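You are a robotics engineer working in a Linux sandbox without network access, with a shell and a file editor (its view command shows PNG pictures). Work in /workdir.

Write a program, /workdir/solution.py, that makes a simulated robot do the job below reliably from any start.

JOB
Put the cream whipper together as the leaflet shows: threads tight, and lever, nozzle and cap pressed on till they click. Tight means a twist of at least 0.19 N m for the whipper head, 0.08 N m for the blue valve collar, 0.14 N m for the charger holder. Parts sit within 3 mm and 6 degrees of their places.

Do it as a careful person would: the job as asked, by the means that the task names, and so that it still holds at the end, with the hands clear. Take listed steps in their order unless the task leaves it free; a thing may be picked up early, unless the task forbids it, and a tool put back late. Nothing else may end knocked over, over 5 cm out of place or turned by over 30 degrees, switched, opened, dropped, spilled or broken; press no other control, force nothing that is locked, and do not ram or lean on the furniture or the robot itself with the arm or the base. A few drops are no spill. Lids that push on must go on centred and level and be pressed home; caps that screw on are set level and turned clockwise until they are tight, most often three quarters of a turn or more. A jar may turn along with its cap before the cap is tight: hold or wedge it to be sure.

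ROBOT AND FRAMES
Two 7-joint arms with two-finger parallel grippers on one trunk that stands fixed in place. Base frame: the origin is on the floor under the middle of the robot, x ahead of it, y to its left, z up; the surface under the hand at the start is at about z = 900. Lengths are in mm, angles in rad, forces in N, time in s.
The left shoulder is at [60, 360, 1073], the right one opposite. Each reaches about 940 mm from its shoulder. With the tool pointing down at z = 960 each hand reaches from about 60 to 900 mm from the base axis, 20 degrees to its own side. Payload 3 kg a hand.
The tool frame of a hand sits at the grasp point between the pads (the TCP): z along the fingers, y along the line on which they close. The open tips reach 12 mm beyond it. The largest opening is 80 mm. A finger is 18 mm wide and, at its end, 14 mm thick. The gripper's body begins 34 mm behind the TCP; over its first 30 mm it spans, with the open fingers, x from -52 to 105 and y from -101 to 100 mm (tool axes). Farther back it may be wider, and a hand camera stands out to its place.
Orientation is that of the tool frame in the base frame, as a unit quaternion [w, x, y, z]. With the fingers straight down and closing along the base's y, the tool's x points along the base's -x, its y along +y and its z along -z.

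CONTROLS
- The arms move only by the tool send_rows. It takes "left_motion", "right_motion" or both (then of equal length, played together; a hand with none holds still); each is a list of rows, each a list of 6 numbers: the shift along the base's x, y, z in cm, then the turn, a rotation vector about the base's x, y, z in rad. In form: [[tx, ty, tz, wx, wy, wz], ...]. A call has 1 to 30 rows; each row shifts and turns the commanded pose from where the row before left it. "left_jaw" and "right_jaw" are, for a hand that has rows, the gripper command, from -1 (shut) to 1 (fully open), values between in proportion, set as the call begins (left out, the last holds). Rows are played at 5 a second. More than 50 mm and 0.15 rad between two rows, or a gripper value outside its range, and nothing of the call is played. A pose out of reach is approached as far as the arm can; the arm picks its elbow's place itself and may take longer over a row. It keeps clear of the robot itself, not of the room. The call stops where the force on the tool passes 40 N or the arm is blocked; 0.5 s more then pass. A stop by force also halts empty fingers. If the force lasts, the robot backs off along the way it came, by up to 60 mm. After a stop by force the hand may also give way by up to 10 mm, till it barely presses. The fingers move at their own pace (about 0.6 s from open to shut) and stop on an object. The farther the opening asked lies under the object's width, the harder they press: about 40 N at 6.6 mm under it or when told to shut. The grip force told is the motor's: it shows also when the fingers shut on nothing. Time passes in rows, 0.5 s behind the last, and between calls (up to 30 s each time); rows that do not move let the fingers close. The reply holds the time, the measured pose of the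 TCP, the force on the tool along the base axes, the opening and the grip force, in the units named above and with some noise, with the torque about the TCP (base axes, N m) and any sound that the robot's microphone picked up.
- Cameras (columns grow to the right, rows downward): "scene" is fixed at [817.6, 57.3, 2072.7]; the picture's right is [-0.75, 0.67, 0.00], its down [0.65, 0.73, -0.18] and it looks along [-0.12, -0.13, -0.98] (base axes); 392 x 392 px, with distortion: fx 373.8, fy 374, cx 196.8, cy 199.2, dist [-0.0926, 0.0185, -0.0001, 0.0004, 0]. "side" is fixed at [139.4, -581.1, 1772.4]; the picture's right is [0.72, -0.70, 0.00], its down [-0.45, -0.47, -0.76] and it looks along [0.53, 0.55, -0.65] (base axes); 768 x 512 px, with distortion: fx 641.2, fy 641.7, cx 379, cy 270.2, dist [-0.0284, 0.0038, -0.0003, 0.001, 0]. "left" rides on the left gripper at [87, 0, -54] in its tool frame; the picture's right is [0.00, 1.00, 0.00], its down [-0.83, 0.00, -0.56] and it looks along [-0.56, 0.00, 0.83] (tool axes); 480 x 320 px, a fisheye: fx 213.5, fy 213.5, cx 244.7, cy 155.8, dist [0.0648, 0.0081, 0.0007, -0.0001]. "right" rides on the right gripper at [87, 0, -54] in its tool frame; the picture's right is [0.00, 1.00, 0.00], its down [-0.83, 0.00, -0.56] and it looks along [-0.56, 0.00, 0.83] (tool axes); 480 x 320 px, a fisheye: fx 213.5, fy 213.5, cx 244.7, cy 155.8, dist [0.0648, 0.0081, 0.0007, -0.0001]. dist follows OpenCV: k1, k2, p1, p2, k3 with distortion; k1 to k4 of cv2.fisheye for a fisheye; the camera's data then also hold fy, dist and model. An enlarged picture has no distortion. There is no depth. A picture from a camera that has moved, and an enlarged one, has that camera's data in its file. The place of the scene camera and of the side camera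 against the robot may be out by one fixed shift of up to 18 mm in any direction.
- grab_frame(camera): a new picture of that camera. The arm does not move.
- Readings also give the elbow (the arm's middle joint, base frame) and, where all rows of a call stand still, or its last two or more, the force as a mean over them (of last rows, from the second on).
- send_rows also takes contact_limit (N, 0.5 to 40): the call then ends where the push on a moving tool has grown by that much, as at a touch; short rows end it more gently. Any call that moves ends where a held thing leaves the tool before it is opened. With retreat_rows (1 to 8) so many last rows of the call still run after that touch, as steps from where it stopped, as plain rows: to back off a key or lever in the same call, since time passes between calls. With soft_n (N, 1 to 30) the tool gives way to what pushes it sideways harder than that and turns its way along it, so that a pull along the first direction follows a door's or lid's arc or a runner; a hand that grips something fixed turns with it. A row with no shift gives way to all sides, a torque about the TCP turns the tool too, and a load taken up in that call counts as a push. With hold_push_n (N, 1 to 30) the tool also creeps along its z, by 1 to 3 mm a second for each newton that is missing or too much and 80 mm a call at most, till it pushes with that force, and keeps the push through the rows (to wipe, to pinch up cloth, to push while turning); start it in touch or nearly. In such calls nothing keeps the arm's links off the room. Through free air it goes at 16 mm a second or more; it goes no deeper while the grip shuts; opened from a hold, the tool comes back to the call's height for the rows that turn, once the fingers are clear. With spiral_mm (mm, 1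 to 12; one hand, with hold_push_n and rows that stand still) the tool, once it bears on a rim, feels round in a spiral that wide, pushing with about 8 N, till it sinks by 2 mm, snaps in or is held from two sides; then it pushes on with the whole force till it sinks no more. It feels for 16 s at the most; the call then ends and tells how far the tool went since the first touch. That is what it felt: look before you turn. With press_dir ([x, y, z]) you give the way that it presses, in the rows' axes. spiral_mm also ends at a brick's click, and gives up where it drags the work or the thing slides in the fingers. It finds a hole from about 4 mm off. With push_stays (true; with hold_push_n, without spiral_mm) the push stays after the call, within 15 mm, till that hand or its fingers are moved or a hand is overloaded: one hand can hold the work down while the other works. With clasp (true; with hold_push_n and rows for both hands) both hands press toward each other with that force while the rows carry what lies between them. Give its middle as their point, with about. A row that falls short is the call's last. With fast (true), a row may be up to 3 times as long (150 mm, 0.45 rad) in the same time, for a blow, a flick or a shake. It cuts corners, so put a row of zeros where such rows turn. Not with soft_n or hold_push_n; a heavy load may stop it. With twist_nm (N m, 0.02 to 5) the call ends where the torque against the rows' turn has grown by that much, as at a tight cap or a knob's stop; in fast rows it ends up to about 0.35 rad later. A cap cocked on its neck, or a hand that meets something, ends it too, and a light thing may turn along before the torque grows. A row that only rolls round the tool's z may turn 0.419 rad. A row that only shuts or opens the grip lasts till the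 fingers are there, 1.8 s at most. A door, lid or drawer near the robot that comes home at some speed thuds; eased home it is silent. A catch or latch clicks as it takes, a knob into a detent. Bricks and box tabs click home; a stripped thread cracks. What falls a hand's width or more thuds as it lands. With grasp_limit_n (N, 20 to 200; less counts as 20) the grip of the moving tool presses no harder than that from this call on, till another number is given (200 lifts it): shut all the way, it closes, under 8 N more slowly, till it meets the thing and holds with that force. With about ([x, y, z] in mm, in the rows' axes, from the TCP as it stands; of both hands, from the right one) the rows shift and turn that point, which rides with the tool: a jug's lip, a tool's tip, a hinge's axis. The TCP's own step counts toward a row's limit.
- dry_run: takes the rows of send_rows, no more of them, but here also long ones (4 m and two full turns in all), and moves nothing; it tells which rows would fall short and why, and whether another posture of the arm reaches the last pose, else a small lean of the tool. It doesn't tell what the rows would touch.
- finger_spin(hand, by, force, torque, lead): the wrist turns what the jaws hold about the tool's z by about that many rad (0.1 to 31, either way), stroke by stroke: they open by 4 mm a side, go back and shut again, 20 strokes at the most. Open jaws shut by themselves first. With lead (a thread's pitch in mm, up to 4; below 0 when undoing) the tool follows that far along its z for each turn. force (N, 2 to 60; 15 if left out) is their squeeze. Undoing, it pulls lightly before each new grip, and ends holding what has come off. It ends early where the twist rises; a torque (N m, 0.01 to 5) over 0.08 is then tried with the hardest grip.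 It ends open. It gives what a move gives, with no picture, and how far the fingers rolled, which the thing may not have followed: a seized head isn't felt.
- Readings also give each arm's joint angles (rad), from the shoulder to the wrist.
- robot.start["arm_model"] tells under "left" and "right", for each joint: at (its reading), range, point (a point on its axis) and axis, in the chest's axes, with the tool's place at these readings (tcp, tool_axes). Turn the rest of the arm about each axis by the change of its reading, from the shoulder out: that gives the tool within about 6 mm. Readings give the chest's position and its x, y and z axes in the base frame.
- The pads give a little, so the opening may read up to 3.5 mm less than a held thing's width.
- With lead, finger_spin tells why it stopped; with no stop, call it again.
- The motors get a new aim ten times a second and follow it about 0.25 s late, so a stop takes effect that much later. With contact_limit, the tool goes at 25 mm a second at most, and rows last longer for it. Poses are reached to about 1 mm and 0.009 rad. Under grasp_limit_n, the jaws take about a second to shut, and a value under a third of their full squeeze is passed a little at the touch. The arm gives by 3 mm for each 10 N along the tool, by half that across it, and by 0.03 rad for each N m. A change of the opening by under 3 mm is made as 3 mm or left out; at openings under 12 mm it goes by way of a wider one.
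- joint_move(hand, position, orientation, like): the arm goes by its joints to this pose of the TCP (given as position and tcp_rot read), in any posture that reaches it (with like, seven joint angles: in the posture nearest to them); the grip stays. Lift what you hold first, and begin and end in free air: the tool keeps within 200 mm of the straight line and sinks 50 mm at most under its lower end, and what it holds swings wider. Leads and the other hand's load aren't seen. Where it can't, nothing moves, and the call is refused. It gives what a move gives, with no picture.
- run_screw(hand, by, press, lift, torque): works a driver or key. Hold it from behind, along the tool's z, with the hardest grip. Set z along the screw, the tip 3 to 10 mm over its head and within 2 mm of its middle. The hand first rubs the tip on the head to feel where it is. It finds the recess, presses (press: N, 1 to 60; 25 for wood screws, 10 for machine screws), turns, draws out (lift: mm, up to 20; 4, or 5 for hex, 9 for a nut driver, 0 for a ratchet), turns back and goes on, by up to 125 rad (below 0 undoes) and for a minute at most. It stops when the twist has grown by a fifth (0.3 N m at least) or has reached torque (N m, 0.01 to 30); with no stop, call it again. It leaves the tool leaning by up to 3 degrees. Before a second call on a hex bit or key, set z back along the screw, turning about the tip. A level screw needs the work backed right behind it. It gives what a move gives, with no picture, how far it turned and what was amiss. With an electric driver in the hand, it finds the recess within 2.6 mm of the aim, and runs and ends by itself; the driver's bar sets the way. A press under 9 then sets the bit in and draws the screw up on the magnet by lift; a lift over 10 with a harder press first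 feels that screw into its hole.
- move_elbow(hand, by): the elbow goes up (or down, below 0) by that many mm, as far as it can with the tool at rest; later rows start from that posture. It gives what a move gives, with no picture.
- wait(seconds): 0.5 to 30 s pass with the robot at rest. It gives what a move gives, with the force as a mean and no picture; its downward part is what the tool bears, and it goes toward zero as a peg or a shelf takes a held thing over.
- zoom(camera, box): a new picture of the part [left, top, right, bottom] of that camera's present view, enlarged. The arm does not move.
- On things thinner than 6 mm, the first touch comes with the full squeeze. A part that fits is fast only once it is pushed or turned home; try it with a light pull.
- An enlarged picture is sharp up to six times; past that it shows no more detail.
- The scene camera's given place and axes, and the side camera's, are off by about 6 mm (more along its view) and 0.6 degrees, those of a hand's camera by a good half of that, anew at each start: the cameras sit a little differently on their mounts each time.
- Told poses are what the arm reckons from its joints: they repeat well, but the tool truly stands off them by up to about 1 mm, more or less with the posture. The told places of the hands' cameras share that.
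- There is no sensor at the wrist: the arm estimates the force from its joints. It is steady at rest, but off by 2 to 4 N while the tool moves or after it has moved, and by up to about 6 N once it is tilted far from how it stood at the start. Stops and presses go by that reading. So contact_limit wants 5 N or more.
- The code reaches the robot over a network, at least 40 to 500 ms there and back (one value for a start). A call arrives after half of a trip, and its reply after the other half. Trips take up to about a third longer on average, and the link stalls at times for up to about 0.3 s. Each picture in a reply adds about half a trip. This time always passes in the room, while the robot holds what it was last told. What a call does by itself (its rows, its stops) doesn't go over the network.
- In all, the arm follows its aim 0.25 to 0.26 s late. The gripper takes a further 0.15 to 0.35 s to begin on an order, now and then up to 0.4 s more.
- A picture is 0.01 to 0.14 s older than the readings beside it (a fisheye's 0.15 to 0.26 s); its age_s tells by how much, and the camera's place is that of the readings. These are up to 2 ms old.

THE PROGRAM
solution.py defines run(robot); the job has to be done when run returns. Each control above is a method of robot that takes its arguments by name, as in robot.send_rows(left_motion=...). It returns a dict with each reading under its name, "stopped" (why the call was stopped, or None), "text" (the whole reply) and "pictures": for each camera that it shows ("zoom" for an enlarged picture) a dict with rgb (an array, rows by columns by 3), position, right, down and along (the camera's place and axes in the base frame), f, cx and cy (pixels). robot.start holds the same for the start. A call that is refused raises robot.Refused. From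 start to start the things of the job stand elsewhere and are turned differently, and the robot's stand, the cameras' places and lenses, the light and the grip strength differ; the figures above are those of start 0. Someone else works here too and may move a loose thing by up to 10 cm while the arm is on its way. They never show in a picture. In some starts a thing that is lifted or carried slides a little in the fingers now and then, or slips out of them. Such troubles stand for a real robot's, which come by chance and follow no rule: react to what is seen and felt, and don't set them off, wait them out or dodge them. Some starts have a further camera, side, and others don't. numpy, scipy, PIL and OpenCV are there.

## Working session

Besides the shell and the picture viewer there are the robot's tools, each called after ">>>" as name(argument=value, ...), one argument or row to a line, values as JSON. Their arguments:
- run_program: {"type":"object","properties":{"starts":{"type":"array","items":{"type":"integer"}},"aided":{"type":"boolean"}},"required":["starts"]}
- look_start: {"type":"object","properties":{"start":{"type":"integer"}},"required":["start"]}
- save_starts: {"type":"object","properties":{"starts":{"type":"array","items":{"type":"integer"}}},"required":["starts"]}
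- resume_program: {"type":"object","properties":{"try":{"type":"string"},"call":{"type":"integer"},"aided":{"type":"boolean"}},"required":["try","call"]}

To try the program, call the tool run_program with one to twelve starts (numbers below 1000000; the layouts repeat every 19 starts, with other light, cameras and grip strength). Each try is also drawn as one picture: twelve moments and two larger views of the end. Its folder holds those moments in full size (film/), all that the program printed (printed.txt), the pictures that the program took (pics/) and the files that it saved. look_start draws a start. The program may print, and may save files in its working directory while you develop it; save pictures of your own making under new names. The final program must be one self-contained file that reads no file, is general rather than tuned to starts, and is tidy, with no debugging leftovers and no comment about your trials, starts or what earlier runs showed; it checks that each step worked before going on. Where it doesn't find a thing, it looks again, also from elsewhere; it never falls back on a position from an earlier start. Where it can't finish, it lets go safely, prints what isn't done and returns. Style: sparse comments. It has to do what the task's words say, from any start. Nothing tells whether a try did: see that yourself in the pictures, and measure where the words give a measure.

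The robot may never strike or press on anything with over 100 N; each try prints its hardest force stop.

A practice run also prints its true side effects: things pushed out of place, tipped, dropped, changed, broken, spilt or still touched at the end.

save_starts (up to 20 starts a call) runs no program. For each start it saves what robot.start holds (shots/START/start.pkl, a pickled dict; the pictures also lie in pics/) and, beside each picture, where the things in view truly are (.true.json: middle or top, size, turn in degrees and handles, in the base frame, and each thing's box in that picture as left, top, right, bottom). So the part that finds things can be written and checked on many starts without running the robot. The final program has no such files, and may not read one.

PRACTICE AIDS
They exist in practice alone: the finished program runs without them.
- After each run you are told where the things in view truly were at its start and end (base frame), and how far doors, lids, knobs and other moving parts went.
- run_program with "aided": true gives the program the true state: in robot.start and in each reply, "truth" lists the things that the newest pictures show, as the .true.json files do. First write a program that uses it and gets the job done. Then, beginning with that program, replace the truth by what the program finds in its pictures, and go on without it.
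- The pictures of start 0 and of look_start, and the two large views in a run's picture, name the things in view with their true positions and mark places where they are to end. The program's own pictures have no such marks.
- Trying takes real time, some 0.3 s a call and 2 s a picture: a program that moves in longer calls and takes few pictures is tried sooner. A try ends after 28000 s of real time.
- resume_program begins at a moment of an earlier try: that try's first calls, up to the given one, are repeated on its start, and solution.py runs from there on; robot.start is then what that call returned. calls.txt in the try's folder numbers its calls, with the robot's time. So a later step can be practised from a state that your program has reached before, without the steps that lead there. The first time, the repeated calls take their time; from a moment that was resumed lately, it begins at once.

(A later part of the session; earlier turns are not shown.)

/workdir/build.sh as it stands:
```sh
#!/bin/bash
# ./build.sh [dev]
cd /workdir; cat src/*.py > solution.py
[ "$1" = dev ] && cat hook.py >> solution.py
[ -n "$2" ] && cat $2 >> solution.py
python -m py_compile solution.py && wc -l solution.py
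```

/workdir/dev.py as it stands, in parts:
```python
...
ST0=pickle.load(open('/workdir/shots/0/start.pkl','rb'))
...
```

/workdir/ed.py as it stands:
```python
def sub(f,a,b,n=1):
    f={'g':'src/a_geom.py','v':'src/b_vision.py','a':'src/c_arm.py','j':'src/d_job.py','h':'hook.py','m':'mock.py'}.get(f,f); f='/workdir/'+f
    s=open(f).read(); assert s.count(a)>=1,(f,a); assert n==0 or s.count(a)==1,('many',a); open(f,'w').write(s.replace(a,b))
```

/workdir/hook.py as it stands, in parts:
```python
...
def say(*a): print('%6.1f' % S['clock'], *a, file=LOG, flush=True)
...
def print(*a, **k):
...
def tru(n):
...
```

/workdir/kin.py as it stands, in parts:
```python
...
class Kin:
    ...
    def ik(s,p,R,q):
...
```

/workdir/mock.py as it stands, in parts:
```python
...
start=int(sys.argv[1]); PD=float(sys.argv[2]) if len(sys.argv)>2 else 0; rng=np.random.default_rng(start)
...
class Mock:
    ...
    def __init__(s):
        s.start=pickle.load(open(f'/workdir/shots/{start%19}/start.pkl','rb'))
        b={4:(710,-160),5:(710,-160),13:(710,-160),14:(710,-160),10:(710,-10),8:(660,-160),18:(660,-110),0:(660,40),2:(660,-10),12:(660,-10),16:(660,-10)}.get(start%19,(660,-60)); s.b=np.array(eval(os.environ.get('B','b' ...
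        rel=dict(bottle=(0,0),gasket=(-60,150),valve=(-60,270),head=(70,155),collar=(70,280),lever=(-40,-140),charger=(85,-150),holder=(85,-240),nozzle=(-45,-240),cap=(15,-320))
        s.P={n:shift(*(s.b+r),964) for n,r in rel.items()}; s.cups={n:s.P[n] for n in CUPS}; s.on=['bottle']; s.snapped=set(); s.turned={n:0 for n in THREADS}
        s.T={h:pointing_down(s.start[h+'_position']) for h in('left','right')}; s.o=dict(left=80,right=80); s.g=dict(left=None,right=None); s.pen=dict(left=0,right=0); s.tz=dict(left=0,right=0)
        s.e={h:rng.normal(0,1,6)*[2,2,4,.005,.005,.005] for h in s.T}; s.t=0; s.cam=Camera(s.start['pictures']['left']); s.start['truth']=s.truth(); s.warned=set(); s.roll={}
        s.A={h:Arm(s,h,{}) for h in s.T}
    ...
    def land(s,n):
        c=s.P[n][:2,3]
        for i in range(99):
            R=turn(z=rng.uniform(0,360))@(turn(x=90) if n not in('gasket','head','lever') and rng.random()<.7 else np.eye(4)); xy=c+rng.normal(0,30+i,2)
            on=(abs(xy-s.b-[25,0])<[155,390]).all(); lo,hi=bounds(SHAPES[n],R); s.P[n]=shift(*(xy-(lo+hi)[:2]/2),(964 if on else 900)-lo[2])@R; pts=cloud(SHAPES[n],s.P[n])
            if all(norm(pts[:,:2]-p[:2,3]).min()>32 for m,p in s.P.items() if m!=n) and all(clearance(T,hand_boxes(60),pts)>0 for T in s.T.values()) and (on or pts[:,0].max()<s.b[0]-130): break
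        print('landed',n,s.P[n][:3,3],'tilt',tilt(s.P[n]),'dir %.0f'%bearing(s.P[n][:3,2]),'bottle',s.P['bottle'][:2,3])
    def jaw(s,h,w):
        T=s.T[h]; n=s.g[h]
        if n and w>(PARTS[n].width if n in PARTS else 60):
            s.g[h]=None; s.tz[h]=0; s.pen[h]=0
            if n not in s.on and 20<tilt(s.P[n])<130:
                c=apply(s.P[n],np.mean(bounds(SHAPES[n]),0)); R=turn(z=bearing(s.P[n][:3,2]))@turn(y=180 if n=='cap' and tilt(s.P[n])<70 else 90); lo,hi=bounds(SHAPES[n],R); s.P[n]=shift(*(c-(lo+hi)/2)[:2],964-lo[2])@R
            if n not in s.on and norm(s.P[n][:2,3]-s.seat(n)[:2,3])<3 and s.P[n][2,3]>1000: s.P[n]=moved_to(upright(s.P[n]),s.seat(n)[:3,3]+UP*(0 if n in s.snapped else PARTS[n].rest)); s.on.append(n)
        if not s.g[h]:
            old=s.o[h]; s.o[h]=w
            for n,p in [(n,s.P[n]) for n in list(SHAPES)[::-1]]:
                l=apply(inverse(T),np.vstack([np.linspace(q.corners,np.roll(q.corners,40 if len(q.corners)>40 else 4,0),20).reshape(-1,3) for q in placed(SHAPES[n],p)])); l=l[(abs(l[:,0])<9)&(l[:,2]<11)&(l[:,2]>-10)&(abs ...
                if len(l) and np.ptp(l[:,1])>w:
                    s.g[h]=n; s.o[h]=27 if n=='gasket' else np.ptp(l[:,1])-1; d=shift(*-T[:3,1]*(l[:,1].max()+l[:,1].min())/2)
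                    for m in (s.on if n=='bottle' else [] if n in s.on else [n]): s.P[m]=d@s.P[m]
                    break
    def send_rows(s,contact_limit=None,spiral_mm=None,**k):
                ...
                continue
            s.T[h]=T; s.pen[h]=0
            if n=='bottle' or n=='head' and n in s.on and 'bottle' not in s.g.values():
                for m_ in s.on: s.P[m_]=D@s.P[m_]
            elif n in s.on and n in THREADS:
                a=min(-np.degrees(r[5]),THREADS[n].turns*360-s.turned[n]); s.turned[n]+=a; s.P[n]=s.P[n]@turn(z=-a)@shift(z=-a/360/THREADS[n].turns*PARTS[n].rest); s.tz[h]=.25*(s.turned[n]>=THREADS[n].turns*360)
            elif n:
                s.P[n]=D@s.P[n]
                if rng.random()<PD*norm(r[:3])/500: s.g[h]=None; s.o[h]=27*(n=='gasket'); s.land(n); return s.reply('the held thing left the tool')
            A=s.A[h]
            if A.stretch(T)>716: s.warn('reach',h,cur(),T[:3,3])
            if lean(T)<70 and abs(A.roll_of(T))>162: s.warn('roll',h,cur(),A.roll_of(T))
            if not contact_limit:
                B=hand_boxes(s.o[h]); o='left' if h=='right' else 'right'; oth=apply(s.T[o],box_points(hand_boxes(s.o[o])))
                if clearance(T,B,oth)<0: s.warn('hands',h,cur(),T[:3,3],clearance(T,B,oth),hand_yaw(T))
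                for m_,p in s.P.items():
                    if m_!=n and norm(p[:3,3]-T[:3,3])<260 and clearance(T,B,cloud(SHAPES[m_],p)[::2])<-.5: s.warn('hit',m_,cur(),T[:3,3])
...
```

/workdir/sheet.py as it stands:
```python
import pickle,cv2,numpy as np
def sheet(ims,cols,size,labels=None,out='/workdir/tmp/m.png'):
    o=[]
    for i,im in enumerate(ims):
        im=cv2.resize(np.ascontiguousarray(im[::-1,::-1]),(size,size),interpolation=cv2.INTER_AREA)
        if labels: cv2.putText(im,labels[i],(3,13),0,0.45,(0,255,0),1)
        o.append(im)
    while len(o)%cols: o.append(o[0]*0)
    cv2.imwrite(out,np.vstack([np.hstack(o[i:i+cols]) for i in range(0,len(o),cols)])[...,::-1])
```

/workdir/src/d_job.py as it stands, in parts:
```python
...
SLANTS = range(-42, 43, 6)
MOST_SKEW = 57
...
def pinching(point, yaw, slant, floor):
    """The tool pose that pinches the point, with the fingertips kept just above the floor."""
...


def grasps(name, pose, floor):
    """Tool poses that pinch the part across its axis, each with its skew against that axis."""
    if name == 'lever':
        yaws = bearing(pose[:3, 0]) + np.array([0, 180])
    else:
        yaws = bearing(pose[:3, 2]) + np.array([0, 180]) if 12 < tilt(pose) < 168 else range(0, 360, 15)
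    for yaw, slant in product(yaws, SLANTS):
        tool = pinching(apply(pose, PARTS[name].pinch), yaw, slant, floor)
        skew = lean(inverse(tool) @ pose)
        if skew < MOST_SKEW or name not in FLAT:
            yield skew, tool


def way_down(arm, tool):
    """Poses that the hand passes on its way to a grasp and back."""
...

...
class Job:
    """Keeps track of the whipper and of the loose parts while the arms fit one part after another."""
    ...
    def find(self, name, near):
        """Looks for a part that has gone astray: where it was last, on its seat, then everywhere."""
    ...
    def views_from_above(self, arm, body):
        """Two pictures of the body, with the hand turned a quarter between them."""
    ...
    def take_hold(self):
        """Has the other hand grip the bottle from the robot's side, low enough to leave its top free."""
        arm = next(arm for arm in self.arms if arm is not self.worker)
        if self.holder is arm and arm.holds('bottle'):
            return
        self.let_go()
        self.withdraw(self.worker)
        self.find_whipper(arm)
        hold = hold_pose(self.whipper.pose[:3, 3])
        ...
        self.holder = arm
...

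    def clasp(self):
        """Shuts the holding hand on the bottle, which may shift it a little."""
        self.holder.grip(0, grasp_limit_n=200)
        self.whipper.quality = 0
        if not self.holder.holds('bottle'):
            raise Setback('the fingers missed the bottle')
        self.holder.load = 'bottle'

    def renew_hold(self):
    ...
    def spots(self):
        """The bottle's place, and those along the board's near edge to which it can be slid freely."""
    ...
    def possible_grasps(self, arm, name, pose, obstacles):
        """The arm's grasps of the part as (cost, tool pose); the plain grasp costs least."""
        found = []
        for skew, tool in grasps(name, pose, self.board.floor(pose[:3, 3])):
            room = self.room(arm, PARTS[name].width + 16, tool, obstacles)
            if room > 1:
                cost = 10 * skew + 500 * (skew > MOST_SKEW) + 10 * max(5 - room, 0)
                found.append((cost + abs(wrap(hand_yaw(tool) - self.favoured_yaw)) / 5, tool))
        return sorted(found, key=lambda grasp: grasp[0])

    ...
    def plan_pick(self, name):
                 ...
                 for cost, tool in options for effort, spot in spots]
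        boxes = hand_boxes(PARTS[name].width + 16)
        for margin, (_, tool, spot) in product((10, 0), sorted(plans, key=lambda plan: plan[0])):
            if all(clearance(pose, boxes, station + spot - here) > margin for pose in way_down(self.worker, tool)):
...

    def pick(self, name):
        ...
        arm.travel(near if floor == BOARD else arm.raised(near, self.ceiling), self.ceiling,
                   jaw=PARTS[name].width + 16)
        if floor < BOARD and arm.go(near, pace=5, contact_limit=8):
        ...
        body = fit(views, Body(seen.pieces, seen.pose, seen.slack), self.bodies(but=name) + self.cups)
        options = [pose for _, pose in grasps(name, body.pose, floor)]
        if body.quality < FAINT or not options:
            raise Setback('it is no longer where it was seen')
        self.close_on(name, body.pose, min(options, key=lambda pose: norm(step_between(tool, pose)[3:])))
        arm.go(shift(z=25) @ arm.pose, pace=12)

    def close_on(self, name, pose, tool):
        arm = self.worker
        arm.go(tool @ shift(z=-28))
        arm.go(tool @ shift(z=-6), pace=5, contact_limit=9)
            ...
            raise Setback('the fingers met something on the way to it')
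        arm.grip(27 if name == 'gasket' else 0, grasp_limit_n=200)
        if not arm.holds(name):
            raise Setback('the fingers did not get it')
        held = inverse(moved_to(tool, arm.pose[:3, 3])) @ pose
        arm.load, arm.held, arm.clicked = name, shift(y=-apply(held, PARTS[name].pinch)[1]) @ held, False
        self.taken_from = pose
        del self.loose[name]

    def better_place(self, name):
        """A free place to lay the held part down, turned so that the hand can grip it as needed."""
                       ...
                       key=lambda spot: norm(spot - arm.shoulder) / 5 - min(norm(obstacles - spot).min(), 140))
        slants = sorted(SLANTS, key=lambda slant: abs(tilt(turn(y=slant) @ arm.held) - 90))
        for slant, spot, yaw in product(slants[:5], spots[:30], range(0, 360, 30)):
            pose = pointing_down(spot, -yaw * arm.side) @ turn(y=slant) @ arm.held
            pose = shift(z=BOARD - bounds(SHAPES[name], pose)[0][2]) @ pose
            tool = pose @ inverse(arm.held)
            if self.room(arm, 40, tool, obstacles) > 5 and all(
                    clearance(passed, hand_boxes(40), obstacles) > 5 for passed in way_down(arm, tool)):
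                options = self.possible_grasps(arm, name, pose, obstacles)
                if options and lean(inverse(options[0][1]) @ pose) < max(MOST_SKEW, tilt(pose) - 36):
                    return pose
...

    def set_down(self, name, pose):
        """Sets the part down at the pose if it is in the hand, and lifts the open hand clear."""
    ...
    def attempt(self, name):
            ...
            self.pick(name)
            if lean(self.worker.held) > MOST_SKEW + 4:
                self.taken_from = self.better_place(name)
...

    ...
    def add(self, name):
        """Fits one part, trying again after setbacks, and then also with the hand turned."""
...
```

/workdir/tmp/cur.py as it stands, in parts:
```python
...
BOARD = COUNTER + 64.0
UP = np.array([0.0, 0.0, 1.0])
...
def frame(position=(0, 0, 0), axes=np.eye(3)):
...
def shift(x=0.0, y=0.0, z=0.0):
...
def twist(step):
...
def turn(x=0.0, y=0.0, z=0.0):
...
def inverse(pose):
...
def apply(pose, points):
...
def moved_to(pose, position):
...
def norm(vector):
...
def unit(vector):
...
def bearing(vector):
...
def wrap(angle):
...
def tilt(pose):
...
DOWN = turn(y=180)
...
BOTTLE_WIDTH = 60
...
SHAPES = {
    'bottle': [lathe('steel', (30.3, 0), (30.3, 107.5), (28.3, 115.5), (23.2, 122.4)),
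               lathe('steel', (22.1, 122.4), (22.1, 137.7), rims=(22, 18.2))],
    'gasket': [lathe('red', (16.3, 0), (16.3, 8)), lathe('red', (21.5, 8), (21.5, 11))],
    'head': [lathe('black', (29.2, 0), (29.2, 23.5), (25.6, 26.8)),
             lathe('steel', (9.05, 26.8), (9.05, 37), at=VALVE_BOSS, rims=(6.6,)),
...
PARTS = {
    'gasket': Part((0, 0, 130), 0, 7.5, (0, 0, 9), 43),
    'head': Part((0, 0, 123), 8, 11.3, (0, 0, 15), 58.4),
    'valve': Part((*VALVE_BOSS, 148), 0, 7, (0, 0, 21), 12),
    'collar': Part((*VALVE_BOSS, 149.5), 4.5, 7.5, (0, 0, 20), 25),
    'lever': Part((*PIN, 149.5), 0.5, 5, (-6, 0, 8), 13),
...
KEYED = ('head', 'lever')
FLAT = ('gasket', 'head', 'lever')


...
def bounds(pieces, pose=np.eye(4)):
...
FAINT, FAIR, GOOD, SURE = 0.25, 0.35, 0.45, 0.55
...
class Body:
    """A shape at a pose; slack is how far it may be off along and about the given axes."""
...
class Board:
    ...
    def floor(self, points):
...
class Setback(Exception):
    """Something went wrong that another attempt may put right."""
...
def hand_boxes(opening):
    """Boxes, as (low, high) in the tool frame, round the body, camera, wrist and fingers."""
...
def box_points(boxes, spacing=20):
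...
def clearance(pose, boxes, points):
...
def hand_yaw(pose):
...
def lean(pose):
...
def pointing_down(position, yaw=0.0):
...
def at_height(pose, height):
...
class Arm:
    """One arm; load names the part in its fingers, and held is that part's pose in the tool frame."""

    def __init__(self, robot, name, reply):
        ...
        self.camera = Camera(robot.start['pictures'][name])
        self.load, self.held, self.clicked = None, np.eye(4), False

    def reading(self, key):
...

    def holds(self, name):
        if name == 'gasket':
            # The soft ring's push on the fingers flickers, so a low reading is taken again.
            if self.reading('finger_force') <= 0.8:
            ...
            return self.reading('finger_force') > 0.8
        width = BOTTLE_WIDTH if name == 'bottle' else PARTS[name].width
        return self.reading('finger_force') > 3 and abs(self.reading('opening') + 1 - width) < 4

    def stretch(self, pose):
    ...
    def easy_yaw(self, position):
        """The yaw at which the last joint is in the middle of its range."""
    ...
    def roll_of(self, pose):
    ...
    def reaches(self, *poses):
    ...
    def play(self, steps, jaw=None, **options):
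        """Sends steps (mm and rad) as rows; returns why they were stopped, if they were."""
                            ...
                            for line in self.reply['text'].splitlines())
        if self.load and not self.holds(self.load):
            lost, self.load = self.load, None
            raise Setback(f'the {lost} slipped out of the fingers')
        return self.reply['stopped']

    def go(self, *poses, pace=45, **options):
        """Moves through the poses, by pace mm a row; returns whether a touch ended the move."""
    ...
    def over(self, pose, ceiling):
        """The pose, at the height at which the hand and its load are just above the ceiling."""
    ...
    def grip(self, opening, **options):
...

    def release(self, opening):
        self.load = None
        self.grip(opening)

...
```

```bash
cd /workdir && cat kin.py dev.py mkresume.py | cut -c1-220; cat tmp/stage1.py | cut -c1-200
```

```text
from base0 import *
class Kin:
    def __init__(s,start,h):
        m=start['arm_model'][h]; s.at=np.array(m['at']); s.rng=np.array(m['range']); o=np.array(start['chest position'])
        s.pt=np.array(m['point'])+o; s.ax=np.array(m['axis']); s.tcp=np.array(m['tcp'])+o; s.R=np.array(m['tool_axes']).T
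    def fk(s,q):
        R=np.eye(3); t=np.zeros(3); P=[];A=[]
        for i in range(7):
            P.append(R@s.pt[i]+t); A.append(R@s.ax[i])
            Q=Rot.from_rotvec(s.ax[i]*(q[i]-s.at[i])).as_matrix(); t=t+R@(s.pt[i]-Q@s.pt[i]); R=R@Q
        return R@s.tcp+t,R@s.R,np.array(P),np.array(A)
    def ik(s,p,R,q):
        q=np.array(q,float)
        for it in range(120):
            p0,R0,P,A=s.fk(q); e=np.r_[(p-p0)/300,Rot.from_matrix(R@R0.T).as_rotvec()]
            J=np.vstack([np.cross(A,p0-P).T/300,A.T]); Ji=J.T@np.linalg.inv(J@J.T+1e-3*np.eye(6))
            u=(q-s.rng.mean(1))/(np.ptp(s.rng,axis=1)/2)
            d=Ji@e-(0.3 if it<100 else 0)*(np.eye(7)-Ji@J)@(u**5); q=np.clip(q+d*min(1,0.3/abs(d).max()),s.rng[:,0],s.rng[:,1])
        return q,np.linalg.norm(e)
SIDE=np.array([[0,0,1],[0,-1,0],[1,0,0.]])
if __name__=='__main__':
    st=pickle.load(open('shots/0/start.pkl','rb')); np.set_printoptions(precision=2)
    for h in('right','left'):
        k=Kin(st,h)
        for b in((660,40),(660,-160),(710,-160)):
          for psi in (-15,0,15):
            R=Rz(psi if h=='right' else -psi)@SIDE
            for q5 in(-2,):
                q,e=k.ik(np.array([*b,1012]),R,[0.3,0.5,0.2,1.9,q5,1.0,0.5])
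                P=k.fk(q)[2]; print(h,b,psi,q,round(e,3),'elbow',P[3].round(),'wrist',P[4].round())
import pickle,glob,sys,time,numpy as np,cv2
np.set_printoptions(precision=2,suppress=True,linewidth=200)
for f in sorted(glob.glob('/workdir/src/*.py')): exec(compile(open(f).read(),f,'exec'))
from sheet import sheet
def qpose(p,q): return frame(p,Rotation.from_quat([*q[1:],q[0]]).as_matrix())
def true_poses(truth):
    o={}
    for t in truth:
        n=t['name'].split()[-1]
        if n in SHAPES:
            T=shift(*t['centre'][:2],t['foot_top_z'][0])@turn(z=t['yaw']+90)
            if n=='lever': T=T@shift(18.65)
            o[n]=T
    return o
MOUNT0=frame((87,0,-54),np.array([[0,1,0],[-0.8276,0,-0.5613],[-0.5613,0,0.8276]]).T)
def load(run): return pickle.load(open(f'/workdir/runs/{run}/log.pkl','rb'))
def runs(p): return [f.split('/')[-2] for f in sorted(glob.glob(f'/workdir/runs/{p}_*/log.pkl'))]
ST0=pickle.load(open('/workdir/shots/0/start.pkl','rb'))
def cams(): return {h:Camera(ST0['pictures'][h]) for h in('left','right')}
def mkview(e,C):
    v=View(e['pic'],C[e['hand']],np.array(e['p'])); v.rgb=e['pic']['rgb']; v.screens=[Body(finger_pieces(e['o']),v.tool)]; return v
def draw(v,*bodies):
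    im=v.rgb.copy()
    for b in bodies:
        oth=[o for o in bodies if o is not b]
        p,n,c=v.outline(b,oth)
        for u in v.pixels(p): cv2.circle(im,tuple((u*16).astype(int).tolist()),14,(0,255,0),-1,cv2.LINE_AA,4)
    return im
def calibrated(L):
    C=cams()
    for h,ns in(('left',('collar','gasket')),('right',('lever','holder','cap'))):
        for e in L:
            if e['hand']==h and e['n'] in ns and (e['tag']=='pre' or e['tag']=='after' and e['n']=='gasket' or e['tag']=='lifted' and e['n'] in('collar','lever','cap')):
                T=true_poses(e['truth'])
                if e['n'] in T: fit([mkview(e,C)],Body(SHAPES[e['n']],T[e['n']],(1.5,1.5,0.3,0,0,0) if not C[h].calibrated else (.6,.6,.3,0,0,0)),calibrate=True)
    return C
SEATS=dict(valve=shift(*VALVE_BOSS,25),collar=shift(*VALVE_BOSS,26.5),lever=shift(*PIN,26.5),charger=shift(*CHARGER_BOSS,25),holder=shift(*CHARGER_BOSS,26.5),nozzle=shift(*VALVE_BOSS,54.5),cap=shift(*VALVE_BOSS,90))
GRIP=dict(gasket=15,head=21,valve=27,collar=26,lever=14,charger=52,holder=58,nozzle=26,cap=14)
def hv(e,cam=None):
    """view from a hook entry, with the camera as it was then"""
    p=dict(e['pic']); p['rgb']=cv2.imdecode(p['rgb'],1)
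    if cam is None: cam=cams()[e['hand']]; cam.error,cam.weight=e['error'],e['weight']
    v=View(p,cam,np.array(e['p'])); v.rgb=p['rgb']; v.screens=[Body(finger_pieces(e['o']),v.tool)]; return v
def asm(done): return SHAPES['bottle']+[p for n in done for p in placed(SHAPES[n],shift(*PARTS[n].seat))]
def tagged(L,*tags): return [e for e in L if all(t in e['tag'] for t in tags)]
def tr(e,n): return next(t for t in e['truth'] if t['name'].endswith(n))
def board_of(e):
    b=Board.__new__(Board); b.pose=shift(*tr(e,'board')['centre'][:2],BOARD); b.half=np.array([155,390]); return b
"""python mkresume.py RUN CLOCK NPARTS -> tmp/resume.py (append with ./build.sh dev tmp/resume.py); state from first picture at/after CLOCK"""
from dev import *
L=load(sys.argv[1]); t=float(sys.argv[2]); i=next(i for i,e in enumerate(L) if e['clock']>=t); e=L[i]
cam={h:next((x['error'].tolist(),x['weight'].tolist()) for x in L[i::-1] if x['hand']==h) for h in('left','right')}
first=next(x for x in L if x['whipper'] is not None)
open('tmp/resume.py','w').write(f'''
_init = Job.__init__
def init(j, robot):
    robot.start['pictures'] = {{h: robot.r.grab_frame(camera=h)['pictures'][h] for h in ('left', 'right')}}
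    _init(j, robot)
    j.board.pose, j.board.half = np.array({board_of(L[-1]).pose.tolist()}), np.array([155, 390])
    for a in j.arms:
        a.camera.error, a.camera.weight = map(np.array, {cam}[a.name]); a.camera.calibrated = True
    for a in j.arms: a.reply = dict(robot.start)
    robot.start['left_joint angles'] = robot.start['right_joint angles'] = [0.1, 0.03, 0.07, 1.45, 0, 1.65, 0.2]
    j.worker, j.holder = j.arms[::{1 if e['hand']=='left' else -1}]
    j.done = {e['done']}; j.loose = {{n: Body(SHAPES[n], np.array(p), (5, 5, 0, 0, 0, 15 * (n in KEYED))) for n, p in { {n:p.tolist() for n,p in e['loose'].items()} }.items()}}
    j.cups = [Body(CUPS[n], np.array(p)) for n, p in { {n:first['loose'][n].tolist() for n in CUPS} }.items()]
    j.whipper = Body(SHAPES['bottle'] + [p for n in j.done for p in placed(SHAPES[n], shift(*PARTS[n].seat))], np.array({e['whipper'].tolist()}), quality=.7)
Job.__init__ = init
def assemble(j):
    todo = [n for n in PARTS if n not in j.done][:{sys.argv[3]}]
    if todo[0] not in j.loose: j.find(todo[0], j.worker.pose[:3, 3])
    for name in todo:
        j.add(name); j.done.append(name); j.whipper.pieces = j.whipper.pieces + placed(SHAPES[name], shift(*PARTS[name].seat)); j.inspect(j.worker)
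Job.assemble = assemble
''')
# practice only: lay the parts on their sides with the hand, then photograph them
def lay(j, name, spot, yaw):
    arm = j.worker
    tool = arm.over(pointing_down(spot, yaw) @ turn(y=45), BOARD + 2)
    arm.travel(shift(z=25) @ tool, j.ceiling); arm.go(tool, pace=4, contact_limit=8)
    arm.release(PARTS[name].width + 12); arm.go(arm.pose @ shift(z=-40), pace=8)
    say('laid', name, 'yaw', yaw, tru(name))
def assemble(j):
    rng = np.random.default_rng(int(j.robot.start['left_position'][0] * 10))
    j.survey(list(SHAPES)); j.whipper = j.loose.pop('bottle')
    j.cups = [Body(CUPS[name], j.loose[name].pose) for name in CUPS if name in j.loose]
    j.take_hold(j.arms[1]); j.let_go()
    for name in ('valve', 'collar', 'charger', 'holder', 'nozzle', 'cap'):
        try:
            arm = j.arms[name not in ('valve', 'collar')]
            if arm is not j.worker: j.withdraw(j.worker)
            j.worker = arm; pose = j.loose[name].pose
            obstacles = np.r_[j.clutter(but=name), cloud(j.whipper.pieces, j.whipper.pose)]
            want = np.sin(np.radians(18 if name == 'cap' else 6))
            tool = min(j.possible_grasps(arm, name, pose, obstacles), key=lambda g: abs(g[1][2, 0] + want) * 1000 + abs(hand_yaw(g[1])))[1]
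            j.plan_pick = lambda n: tool; j.whipper.quality = 1
            j.pick(name)
            for i in range(500):
                spot = pose[:3, 3] + np.r_[rng.normal(0, 50, 2), 0]; yaw = rng.uniform(-180, 180)
                t = arm.over(pointing_down(spot, yaw) @ turn(y=45), BOARD + 4)
                if j.board.margin(spot) > 60 and norm(obstacles - spot).min() > 50 and j.room(arm, name, t, obstacles) > 5: break
            lay(j, name, spot, yaw)
            for y in (0, -100 * arm.side):
                got = j.loose.pop(name, None); j.scan(arm, spot + np.r_[rng.normal(0, 40, 2), 0], [name], y, (BOARD, COUNTER)); say('   ', tru(name))
                if got and name not in j.loose: j.loose[name] = got
        except Exception: say(traceback.format_exc())
    j.withdraw(j.worker); j.worker = j.arms[0]
    for a, o in ((0, .6), (1, 0), (1, -.6)):
        j.overview(j.arms[a], apply(j.board.pose, (0, o * j.board.half[1], 0))); j.withdraw(j.arms[a])
Job.assemble = assemble
```

```bash
cd /workdir && export PYTHONPATH=.:$PYTHONPATH OMP_NUM_THREADS=1 OPENBLAS_NUM_THREADS=1 && cat > tmp/t_kin.py <<'EOF'
from kin import Kin
from dev import *
class R: start=ST0
for h in ('left','right'):
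  k=Kin(ST0,h); A=Arm(R,h,{}); print(k.rng.T)
  for pos in ((600,250*A.side,1005),(650,100*A.side,1005)):
    out=[]
    for yaw in range(-180,180,15):
        T0=pointing_down(pos,yaw); r=A.roll_of(T0)
        q=np.array(ST0[h+'_joint angles'])
        for f in (0,.5,1):
            T=pointing_down(pos,A.easy_yaw(T0[:3,3])+r*f); q,e=k.ik(T[:3,3],T[:3,:3],q)
        s1=s2=-1
        for s in range(0,91,10):
            T=T0@turn(y=s)
            q,e=k.ik(T[:3,3],T[:3,:3],q)
            if e>.004: break
            s1=s
        for s in range(0,91,10):
            if not A.reaches(T0@turn(y=s)): break
            s2=s
        out.append('%d(%d):%d/%d'%(yaw,r,s1,s2))
    print(h,pos,'x up' ,(T0@turn(y=40))[2,0],' '.join(out))
EOF
time python tmp/t_kin.py
```

```text
[[-2.86 -1.73 -2.86  0.1  -2.86 -0.58 -3.65]
 [ 2.86  1.73  2.86  3.04  2.86  3.12  2.08]]
left (600, 250, 1005) x up 0.6427876096865391 -180(-123):90/50 -165(-108):90/80 -150(-93):90/90 -135(-78):90/90 -120(-63):90/90 -105(-48):90/90 -90(-33):90/90 -75(-18):90/90 -60(-3):90/90 -45(11):90/90 -30(26):70/60 -15(41):70/60 0(56):70/60 15(71):90/70 30(86):90/90 45(101):90/90 60(116):90/70 75(131):90/40 90(146):90/10 105(161):90/-1 120(176):90/-1 135(-168):80/-1 150(-153):80/-1 165(-138):70/20
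left (650, 100, 1005) x up 0.6427876096865391 -180(-111):90/80 -165(-96):90/90 -150(-81):90/90 -135(-66):90/90 -120(-51):90/90 -105(-36):90/90 -90(-21):90/90 -75(-6):60/50 -60(8):40/40 -45(23):40/30 -30(38):30/30 -15(53):30/30 0(68):40/30 15(83):50/40 30(98):70/60 45(113):90/70 60(128):90/40 75(143):90/10 90(158):90/-1 105(173):90/-1 120(-171):80/-1 135(-156):80/-1 150(-141):70/20 165(-126):80/50
[[-2.86 -1.73 -2.86  0.1  -2.86 -0.58 -3.65]
 [ 2.86  1.73  2.86  3.04  2.86  3.12  2.08]]
right (600, -250, 1005) x up 0.6427876096865391 -180(123):90/50 -165(138):70/20 -150(153):80/-1 -135(168):80/-1 -120(-176):90/-1 -105(-161):90/-1 -90(-146):90/10 -75(-131):90/40 -60(-116):90/70 -45(-101):90/90 -30(-86):90/90 -15(-71):90/70 0(-56):70/60 15(-41):70/60 30(-26):70/60 45(-11):90/90 60(3):90/90 75(18):90/90 90(33):90/90 105(48):90/90 120(63):90/90 135(78):90/90 150(93):90/90 165(108):90/80
right (650, -100, 1005) x up 0.6427876096865391 -180(111):90/80 -165(126):80/50 -150(141):70/20 -135(156):80/-1 -120(171):80/-1 -105(-173):90/-1 -90(-158):90/-1 -75(-143):90/10 -60(-128):90/40 -45(-113):90/70 -30(-98):70/60 -15(-83):50/40 0(-68):40/30 15(-53):30/30 30(-38):30/30 45(-23):40/30 60(-8):40/40 75(6):60/50 90(21):90/90 105(36):90/90 120(51):90/90 135(66):90/90 150(81):90/90 165(96):90/90
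real	0m32.697s
user	0m32.520s
sys	0m0.036s
```

```bash
cd /workdir && ls runs | tr '\n' ' ' | cut -c1-2000; echo; grep -h -E 'gasket [0-9]+,-?[0-9]+,[0-9]+ y-?[0-9]+ t[0-9]{2,}' runs/*/log.txt | cut -c1-200 | head; grep -E 'trouble|cleared' runs/017_*/log.txt | cut -c1-150; sed -n 12,30p runs/021_start115/log.txt | cut -c1-220;  grep -E 'RENEWED|SLID' runs/021_*/log.txt | cut -c1-200
```

```text
002_start0 003_start0 004_start0 005_start1 006_start0 006_start2 006_start3 007_start0 007_start1 007_start4 007_start5 007_start6 007_start7 008_start0 008_start2 009_start0 010_start0 010_start1 010_start10 010_start13 010_start15 010_start17 010_start4 010_start8 011_start0 011_start11 011_start12 011_start15 011_start16 011_start2 011_start3 011_start6 011_start7 011_start9 012_start0 012_start11 012_start15 012_start2 012_start20 012_start22 012_start6 012_start7 013_start19 013_start20 013_start21 013_start23 013_start25 013_start27 013_start29 013_start37 014_start38 014_start39 014_start42 014_start46 014_start48 014_start56 015_start0 016_start57 016_start58 016_start59 016_start60 016_start61 016_start62 016_start63 016_start65 016_start67 016_start70 016_start75 016_start86 017_start59 018_start61 019_start61 020_start100 020_start101 020_start102 020_start103 020_start104 020_start105 020_start106 020_start107 020_start108 020_start109 020_start110 020_start111 021_start101 021_start111 021_start112 021_start113 021_start114 021_start115 021_start116 021_start117 021_start118 021_start119 021_start120 021_start121 

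  20.4 scan right [ 679.5 -306.9]
  20.4   found cap q0.76 err [-1.1 -0.4  0. ]
  36.7 inspect right q0.71 err [-0.2 -0.  -0. ] cam [ 1.9  0.3 -7.8 -0.3  0.  -0. ]
  56.0 hold right q0.43 [ 657.5  -59.9 1019.3] | bottle 660,-60,964 y0 t0
  61.5 PLAN gasket left yaw 0 lean 0 bottle [577.3 -93.6] | bottle 577,-94,964 y0 t0
  69.8 inspect left q0.63 err [ 0.4 -0.1 -0. ] cam [ 0.5 -1.2  0.3  0.   0.3  0.1]
  80.0 gripped gasket q1.00 skew 0 err [-0.1 -0.2 -0.1] o 27.6 2.5
  84.0     travel/go [ 589.7    3.8 1160.1] F [0.8 1.7 0.6] o 26.9 0.1 | gasket 592,34,964 y-62 t0 heard: thud stopped in row 10 (left hand): the held thing left the tool; the commanded pose is now the measured one
  85.1 PRINT gasket: the gasket slipped out of the fingers
  85.1 trouble [ 589.6    3.9 1160.1] | gasket 592,34,964 y-62 t0
  87.8 cleared | gasket 592,34,964 y-62 t0
  89.7 scan left [589.3   3.5]
  89.7   found gasket q1.00 err [ 0.5 -1.1  0. ]
  97.1 PLAN gasket left yaw 0 lean 0 bottle [ 577.2 -139.3] | bottle 577,-139,964 y0 t0
 104.0 inspect left q0.65 err [ 0.6 -0.1 -0. ] cam [ 0.5 -1.1  0.4  0.   0.3  0.1]
 114.8 gripped gasket q1.00 skew 0 err [ 0.7  0.1 -0. ] o 27.6 2.8
 125.8 hover gasket yaw 3 lean 0 q0.65 whipper err [-0.4 -0.2 -0. ] held q0.23 [ 0.2 -0.  16.2] err [ 0.1  0.1 -0.2]
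 132.5     lower/go [ 577.5  -93.7 1114.6] F [0.7 0.3 1.2] o 27.6 3.1 | gasket 577,-94,1097 y-60 t1
 132.5 lower gasket True off [0.6 0.5 4.4] | gasket 577,-94,1097 y-60 t1
runs/021_start101/log.txt: 431.4    SLID [-6.  -0.  14.5] -> [-9.2  0.  18.4] q0.77 err [-1.8  0.7  2.4] dyaw -0.3 tilt 14/true 18
runs/021_start119/log.txt: 528.4    SLID [-0.5  0.  58. ] -> [-0.7  0.2 73.5] q0.90 err [-0.6  0.2  1.3]
runs/021_start121/log.txt: 244.9    SLID [ 0.  -0.  27.6] -> [ 0.5  0.1 30.7] q0.95 err [-0.2  0.5 -0.3] tilt 2/true 0grep: runs/017_*/log.txt: No such file or directory
```

```bash
cd /workdir && export PYTHONPATH=.:$PYTHONPATH OMP_NUM_THREADS=1 OPENBLAS_NUM_THREADS=1 && cp -r src tmp/src021 && cat > tmp/e5.py <<'EOF'
from ed import sub
sub('g', '''FLAT = ('gasket', 'head', 'lever')
''', '''# The flat parts, with the height from which each may be let go when it is turned over.
FLAT = {'gasket': 25, 'head': 3, 'lever': 14}
LEVER_BY_ENDS = PARTS['lever']._replace(pinch=(-18.6, 0, 5), width=50)
''')
sub('j', '''def grasps(name, pose, floor):
    """Tool poses that pinch the part across its axis, each with its skew against that axis."""
    if name == 'lever':
        yaws = bearing(pose[:3, 0]) + np.array([0, 180])
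''', '''def capsized(name, pose):
    return name in FLAT and tilt(pose) > 45


def handling(name, pose):
    return LEVER_BY_ENDS if name == 'lever' and capsized(name, pose) else PARTS[name]


def grasps(name, pose, floor):
    """Tool poses that pinch the part across its axis, each with a cost for its awkwardness."""
    if name == 'lever':
        yaws = bearing(pose[:3, 0]) + np.array([0, 180]) + 90 * capsized(name, pose)
''')
sub('j', '''        tool = pinching(apply(pose, PARTS[name].pinch), yaw, slant, floor)
        skew = lean(inverse(tool) @ pose)
        if skew < MOST_SKEW or name not in FLAT:
            yield skew, tool
''', '''        tool = pinching(apply(pose, handling(name, pose).pinch), yaw, slant, floor)
        held = inverse(tool) @ pose
        # Low over the board, the hand can turn a part far only by raising its camera.
        awkward = held[0, 2] < 0 if capsized(name, pose) else lean(held) > MOST_SKEW
        yield 10 * lean(held) + 500 * awkward, tool


def laid_down(name, held):
    """Poses low over the origin for letting go: flat parts most nearly upright, others lying."""
    poses = []
    for slant in range(-42, 85, 6):
        tool = DOWN @ turn(y=slant)
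        part_low = bounds(SHAPES[name], tool @ held)[0][2]
        hand_low = apply(tool, box_points(hand_boxes(0)[:3], 300))[:, 2].min() - 4
        if part_low - hand_low <= FLAT.get(name, 0):
            poses.append(shift(z=-min(part_low, hand_low)) @ tool @ held)
    return sorted(poses, key=lambda pose: abs(tilt(pose) - 90 * (name not in FLAT)))
''')
sub('j', '''        for skew, tool in grasps(name, pose, self.board.floor(pose[:3, 3])):
            room = self.room(arm, PARTS[name].width + 16, tool, obstacles)
            if room > 1:
                cost = 10 * skew + 500 * (skew > MOST_SKEW) + 10 * max(5 - room, 0)
                found.append((cost + abs(wrap(hand_yaw(tool) - self.favoured_yaw)) / 5, tool))
''', '''        for cost, tool in grasps(name, pose, self.board.floor(pose[:3, 3])):
            room = self.room(arm, handling(name, pose).width + 16, tool, obstacles)
            if room > 1:
                cost += 10 * max(5 - room, 0) + abs(wrap(hand_yaw(tool) - self.favoured_yaw)) / 5
                found.append((cost, tool))
''')
sub('j', "        boxes = hand_boxes(PARTS[name].width + 16)\n", "        boxes = hand_boxes(handling(name, self.loose[name].pose).width + 16)\n")
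sub('j', "jaw=PARTS[name].width + 16)", "jaw=handling(name, seen.pose).width + 16)")
sub('j', '''        options = [pose for _, pose in grasps(name, body.pose, floor)]
        if body.quality < FAINT or not options:
            raise Setback('it is no longer where it was seen')
''', '''        if body.quality < FAINT:
            raise Setback('it is no longer where it was seen')
        options = [pose for _, pose in grasps(name, body.pose, floor)]
''')
sub('j', '''    def close_on(self, name, pose, tool):
        arm = self.worker
''', '''    def close_on(self, name, pose, tool):
        arm, part = self.worker, handling(name, pose)
''')
sub('j', '''        arm.grip(27 if name == 'gasket' else 0, grasp_limit_n=200)
        if not arm.holds(name):
            raise Setback('the fingers did not get it')
        held = inverse(moved_to(tool, arm.pose[:3, 3])) @ pose
        arm.load, arm.held, arm.clicked = name, shift(y=-apply(held, PARTS[name].pinch)[1]) @ held, False
''', '''        arm.take(name, part.width)
        held = inverse(moved_to(tool, arm.pose[:3, 3])) @ pose
        arm.held, arm.clicked = shift(y=-apply(held, part.pinch)[1]) @ held, False
''')
sub('j', '''        self.holder.grip(0, grasp_limit_n=200)
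        self.whipper.quality = 0
        if not self.holder.holds('bottle'):
            raise Setback('the fingers missed the bottle')
        self.holder.load = 'bottle'
''', '''        self.whipper.quality = 0
        self.holder.take('bottle', BOTTLE_WIDTH)
''')
sub('j', "if self.holder is arm and arm.holds('bottle'):", "if self.holder is arm and arm.load and arm.holds():")
sub('j', '''        slants = sorted(SLANTS, key=lambda slant: abs(tilt(turn(y=slant) @ arm.held) - 90))
        for slant, spot, yaw in product(slants[:5], spots[:30], range(0, 360, 30)):
            pose = pointing_down(spot, -yaw * arm.side) @ turn(y=slant) @ arm.held
            pose = shift(z=BOARD - bounds(SHAPES[name], pose)[0][2]) @ pose
            tool = pose @ inverse(arm.held)
            if self.room(arm, 40, tool, obstacles) > 5 and all(
                    clearance(passed, hand_boxes(40), obstacles) > 5 for passed in way_down(arm, tool)):
                options = self.possible_grasps(arm, name, pose, obstacles)
''', '''        opening = arm.width + 16
        for low, spot, yaw in product(laid_down(name, arm.held)[:5], spots[:30], range(0, 360, 30)):
            pose = shift(*spot) @ turn(z=-yaw * arm.side) @ low
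            tool = pose @ inverse(arm.held)
            if self.room(arm, opening, tool, obstacles) > 5 and all(
                    clearance(passed, hand_boxes(opening), obstacles) > 5 for passed in way_down(arm, tool)):
                if name in FLAT:
                    return pose
                options = self.possible_grasps(arm, name, pose, obstacles)
''')
sub('j', "            if lean(self.worker.held) > MOST_SKEW + 4:", "            if lean(self.worker.held) > MOST_SKEW + 4 or capsized(name, self.taken_from):")
sub('a', '''    """One arm; load names the part in its fingers, and held is that part's pose in the tool frame."""''',
 '''    """One arm; load names the thing in its fingers, with its width and its pose (held) in the tool frame."""''')
sub('a', "self.load, self.held, self.clicked = None, np.eye(4), False", "self.load, self.width, self.held, self.clicked = None, 0, np.eye(4), False")
sub('a', '''    def holds(self, name):
        if name == 'gasket':
''', '''    def holds(self):
        if self.load == 'gasket':
''')
sub('a', '''        width = BOTTLE_WIDTH if name == 'bottle' else PARTS[name].width
        return self.reading('finger_force') > 3 and abs(self.reading('opening') + 1 - width) < 4
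''', '''        return self.reading('finger_force') > 3 and abs(self.reading('opening') + 1 - self.width) < 4
''')
sub('a', '''        if self.load and not self.holds(self.load):
            lost, self.load = self.load, None
            raise Setback(f'the {lost} slipped out of the fingers')
''', '''        if self.load and not self.holds():
            lost, self.load = self.load, None
            raise Setback(f'the {lost} is not in the fingers')
''')
sub('a', '''    def release(self, opening):
''', '''    def take(self, name, width):
        """Grips the thing; the soft gasket is only squeezed a little."""
        self.load, self.width = name, width
        self.grip(27 if name == 'gasket' else 0, grasp_limit_n=200)

    def release(self, opening):
''')
sub('mkresume.py', "    for a in j.arms: a.reply = dict(robot.start)\n", "")
# mock: flat parts may land overturned and settle after release
sub('m', "(turn(x=90) if n not in('gasket','head','lever') and rng.random()<.7 else np.eye(4))", "(turn(x=rng.choice(dict(lever=[90,180,270],gasket=[180],head=[90,180]).get(n,[90]))) if rng.random()<.8 else np.eye(4))")
sub('m', "            if n not in s.on and 20<tilt(s.P[n])<130:\n", """            if n not in s.on and n in FLAT and s.P[n][2,3]<1050:
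                c=apply(s.P[n],np.mean(bounds(SHAPES[n]),0)); t=tilt(s.P[n]); goal=(0 if t<88 else 180) if n=='gasket' else 0 if t<45 else 90 if t<(135 if n=='lever' else 105) else 180
                R=twist(np.r_[0,0,0,unit(np.cross(UP,s.P[n][:3,2]))*np.radians(goal-t)])@moved_to(s.P[n],(0,0,0)); lo,hi=bounds(SHAPES[n],R); print('released',n,'tilt %.0f'%t,'fall %.0f'%(bounds(SHAPES[n],s.P[n])[0][2]-964),c,'yaw %.0f lean %.0f'%(hand_yaw(T),lean(T))); s.P[n]=shift(*(c-(lo+hi)/2)[:2],964-lo[2])@R
            elif n not in s.on and 20<tilt(s.P[n])<130:
""")
sub('m', "if rng.random()<PD*norm(r[:3])/500:", "if rng.random()<(PD if 'ONLY' not in os.environ else 8*(n in os.environ['ONLY'] and n not in s.dropped))*norm(r[:3])/500: s.dropped.add(n);")
sub('m', "s.warned=set();", "s.warned=set(); s.dropped=set();")
EOF
python tmp/e5.py && ./build.sh dev && (ONLY=lever timeout 560 python mock.py 0 > tmp/o4.txt 2>&1 & ONLY=gasket,head,lever timeout 560 python mock.py 8 > tmp/o8.txt 2>&1; wait); tail -40 tmp/o4.txt | cut -c1-200; echo; tail -40 tmp/o8.txt | cut -c1-200
```

```text
1528 solution.py
gasket: in place (+0.2 mm)
WARN hands left head [ 584.4   19.9 1115. ] -0.23450694343308953 41.99999999999997 ['fasten', 'screw']
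head: tight at 0.25 N m (+0.2 mm)
valve: in place (+0.2 mm)
collar: tight at 0.25 N m (+0.2 mm)
landed lever [592.2 -67.2 971.1] tilt 90.0 dir -60 bottle [583.8  79.9]
lever: the lever is not in the fingers
lever: it has to be gripped from another side
released lever tilt 36 fall 5 [ 609.6 -280.   979.3] yaw -180 lean 48
lever: clicked on (+0.3 mm)
charger: in place (+0.2 mm)
holder: tight at 0.25 N m (+0.2 mm)
nozzle: clicked on (+0.2 mm)
cap: clicked on (+0.2 mm)
The whipper is assembled.

landed gasket [596.4 -17.1 975. ] tilt 180.0 dir 44 bottle [ 574.5 -172.9]
gasket: the gasket is not in the fingers
gasket: it has to be gripped from another side
released gasket tilt 78 fall 20 [ 599.1   -7.7 1004.9] yaw -180 lean 72
gasket: in place (+0.2 mm)
landed head [747.5   2.7 964. ] tilt 0.0 dir 0 bottle [573.6 -98.3]
head: the head is not in the fingers
WARN hands left head [ 573.7  -98.3 1115. ] -0.2907288503724459 42.0 ['fasten', 'screw']
head: tight at 0.25 N m (+0.2 mm)
WARN hands left valve [ 573.6  -98.3 1127.1] -3.3157888621184384 44.999999999999744 ['assemble', 'face_lever_away']
WARN hands right valve [ 571.6  -98.3 1019. ] -1.0002396325813834 -180.0 ['assemble', 'face_lever_away']
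valve: in place (+0.2 mm)
collar: tight at 0.25 N m (+0.2 mm)
landed lever [ 567.6 -322.6  980. ] tilt 180.0 dir 99 bottle [573.4 -82.9]
lever: the lever is not in the fingers
lever: it has to be gripped from another side
released lever tilt 108 fall 5 [ 616.7 -253.8  976.9] yaw 60 lean 48
lever: it has to be gripped from another side
released lever tilt 18 fall 5 [ 615.8 -255.4  979.3] yaw 60 lean 48
lever: clicked on (+0.3 mm)
charger: in place (+0.2 mm)
holder: tight at 0.25 N m (+0.2 mm)
nozzle: clicked on (+0.2 mm)
cap: clicked on (+0.2 mm)
The whipper is assembled.
```

```bash
cd /workdir && export PYTHONPATH=.:$PYTHONPATH OMP_NUM_THREADS=1 OPENBLAS_NUM_THREADS=1 && python - <<'EOF'
from ed import sub
sub('j', "MOST_SKEW = 57\n", "MOST_SKEW = 57\n# A hand on the head can turn this far before it meets the other hand's camera.\nHEAD_SWEEP = 84\n")
sub('j', "(0, 84) if name == 'head'", "(0, HEAD_SWEEP) if name == 'head'")
sub('j', "(0, 0, 26)), 45)", "(0, 0, 26)), HEAD_SWEEP / 2)")
sub('j', "int(remaining / 90) + 1", "int(remaining / HEAD_SWEEP) + 1")
EOF
cat > tmp/stage3.py <<'EOF'
# practice only: the hand lets the flat parts fall, or turns them over, before they are fitted
for n in list(PARTS):
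    if n not in FLAT: del PARTS[n]
STAGE = {}
_asm = Job.assemble
def assemble(j):
    k = int(j.robot.start['left_position'][0] * 10); S['rng'] = np.random.default_rng(k)
    STAGE.update(gasket=['drop', 'pop', 'drop'] + ['flip'] * (k % 3 != 0), head=['drop'] + ['flip'] * (k % 3), lever=['drop'] * 4)
    say('STAGE', STAGE); _asm(j)
Job.assemble = assemble
_add = Job.add
def add(j, name):
    while STAGE[name]:
        n = len(STAGE[name])
        try: _add(j, name)
        except StopIteration: pass
        if name not in j.loose: j.find(name, j.worker.pose[:3, 3])
    _add(j, name)
Job.add = add
_attempt, _grasps, _laid = Job.attempt, grasps, laid_down
def grasps(name, pose, floor):
    for cost, tool in _grasps(name, pose, floor):
        held = inverse(tool) @ pose
        yield (-10 * lean(held) + 500 * (held[0, 2] > 0) if S.get('flip') else cost), tool
def laid_down(name, held): return _laid(name, held)[::-1 if S.get('flip') else 1]
def attempt(j, name):
    rng = S['rng']
    if not STAGE[name] or capsized(name, j.loose[name].pose) and not (name == 'head' and STAGE[name][0] == 'flip'): return _attempt(j, name)
    how = STAGE[name].pop(0); S['flip'] = how == 'flip'
    try:
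        j.pick(name); arm = j.worker
        if how == 'flip':
            j.set_down(name, j.better_place(name))
        else:
            here = arm.pose[:3, 3]; goal = np.r_[(here[0] + j.board.pose[0, 3] - 40) / 2, here[1], rng.uniform(1090, 1180)]
            arm.go(at_height(arm.pose, goal[2]), moved_to(arm.pose, goal) @ turn(y=rng.uniform(-25, 25)), pace=30)
            arm.load = None; arm.play([np.r_[rng.normal(0, 6, 2), 6, 0, 0, 0]] * 5, jaw=15 if how == 'pop' else arm.width + 4); arm.grip(arm.width + 12)
    finally: S['flip'] = False
    say('STAGED', how, tru(name))
    raise StopIteration
Job.attempt = attempt
_scan2 = Job.scan
def scan(j, arm, spot, names, *a):
    _scan2(j, arm, spot, names, *a); n = names[0]
    if len(names) == 1 and n in j.loose and n != 'lever':
        t, b = T(n), j.loose[n]
        if abs(tilt(b.pose) - t['tilt']) > 150:
            say('WRONG WAY UP', n); R = turn(z=t['yaw'] + 90) @ turn(x=180 * (t['tilt'] > 90))
            j.loose[n] = Body(b.pieces, shift(*t['centre'][:2], t['foot_top_z'][0] - bounds(b.pieces, R)[0][2]) @ R, b.slack, quality=.9)
        if t['tilt'] > 150:
            for v in j.views_from_above(arm, j.loose[n]): pass
Job.scan = scan
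EOF
./build.sh dev tmp/stage3.py && (timeout 570 python mock.py 1 > tmp/o4.txt 2>&1 & timeout 570 python mock.py 4 > tmp/o8.txt 2>&1; wait); tail -40 tmp/o4.txt | cut -c1-200; echo; tail -40 tmp/o8.txt | cut -c1-200; grep STAGE tmp/m1/log.txt tmp/m4/log.txt
```

```text
1582 solution.py
gasket: it has to be gripped from another side
released gasket tilt 12 fall 21 [596.6 120.3 994.1] yaw -180 lean 66
gasket: it has to be gripped from another side
released gasket tilt 0 fall 18 [597.1 120.3 987.9] yaw 180 lean 60
Stopped: the gasket could not be found or fitted.
Not fitted: gasket, head, lever.

WARN hit gasket gasket [ 670.6  -19.9 1119.7] ['add', 'attempt']
WARN reach left gasket [ 624.8 -155.2 1143.4] ['add', 'attempt']
WARN hit bottle gasket [ 584.6 -146.6 1156. ] ['find', 'views_from_above']
Stopped: the gasket could not be found or fitted.
Not fitted: gasket, head, lever.
tmp/m1/log.txt:   0.0 STAGE {'gasket': ['drop', 'pop', 'drop', 'flip'], 'head': ['drop', 'flip'], 'lever': ['drop', 'drop', 'drop', 'drop']}
tmp/m1/log.txt:  76.1 STAGED drop | gasket 617,90,964 y0 t90
tmp/m1/log.txt: 133.7 STAGED pop | gasket 684,166,964 y-179 t90
tmp/m1/log.txt: 190.1 STAGED drop | gasket 621,120,1077 y0 t13
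tmp/m1/log.txt: 230.0 STAGED flip | gasket 621,120,1077 y0 t13
tmp/m4/log.txt:   0.0 STAGE {'gasket': ['drop', 'pop', 'drop', 'flip'], 'head': ['drop', 'flip', 'flip'], 'lever': ['drop', 'drop', 'drop', 'drop']}
tmp/m4/log.txt:  78.1 STAGED drop | gasket 670,-9,1098 y0 t1
tmp/m4/log.txt: 106.8 STAGED pop | gasket 670,-9,1098 y0 t1
```

```bash
cd /workdir && sed -i 's/rng.uniform(1090, 1180)/rng.uniform(1110, 1180)/' tmp/stage3.py && ./build.sh dev tmp/stage3.py
```

```text
1582 solution.py
```

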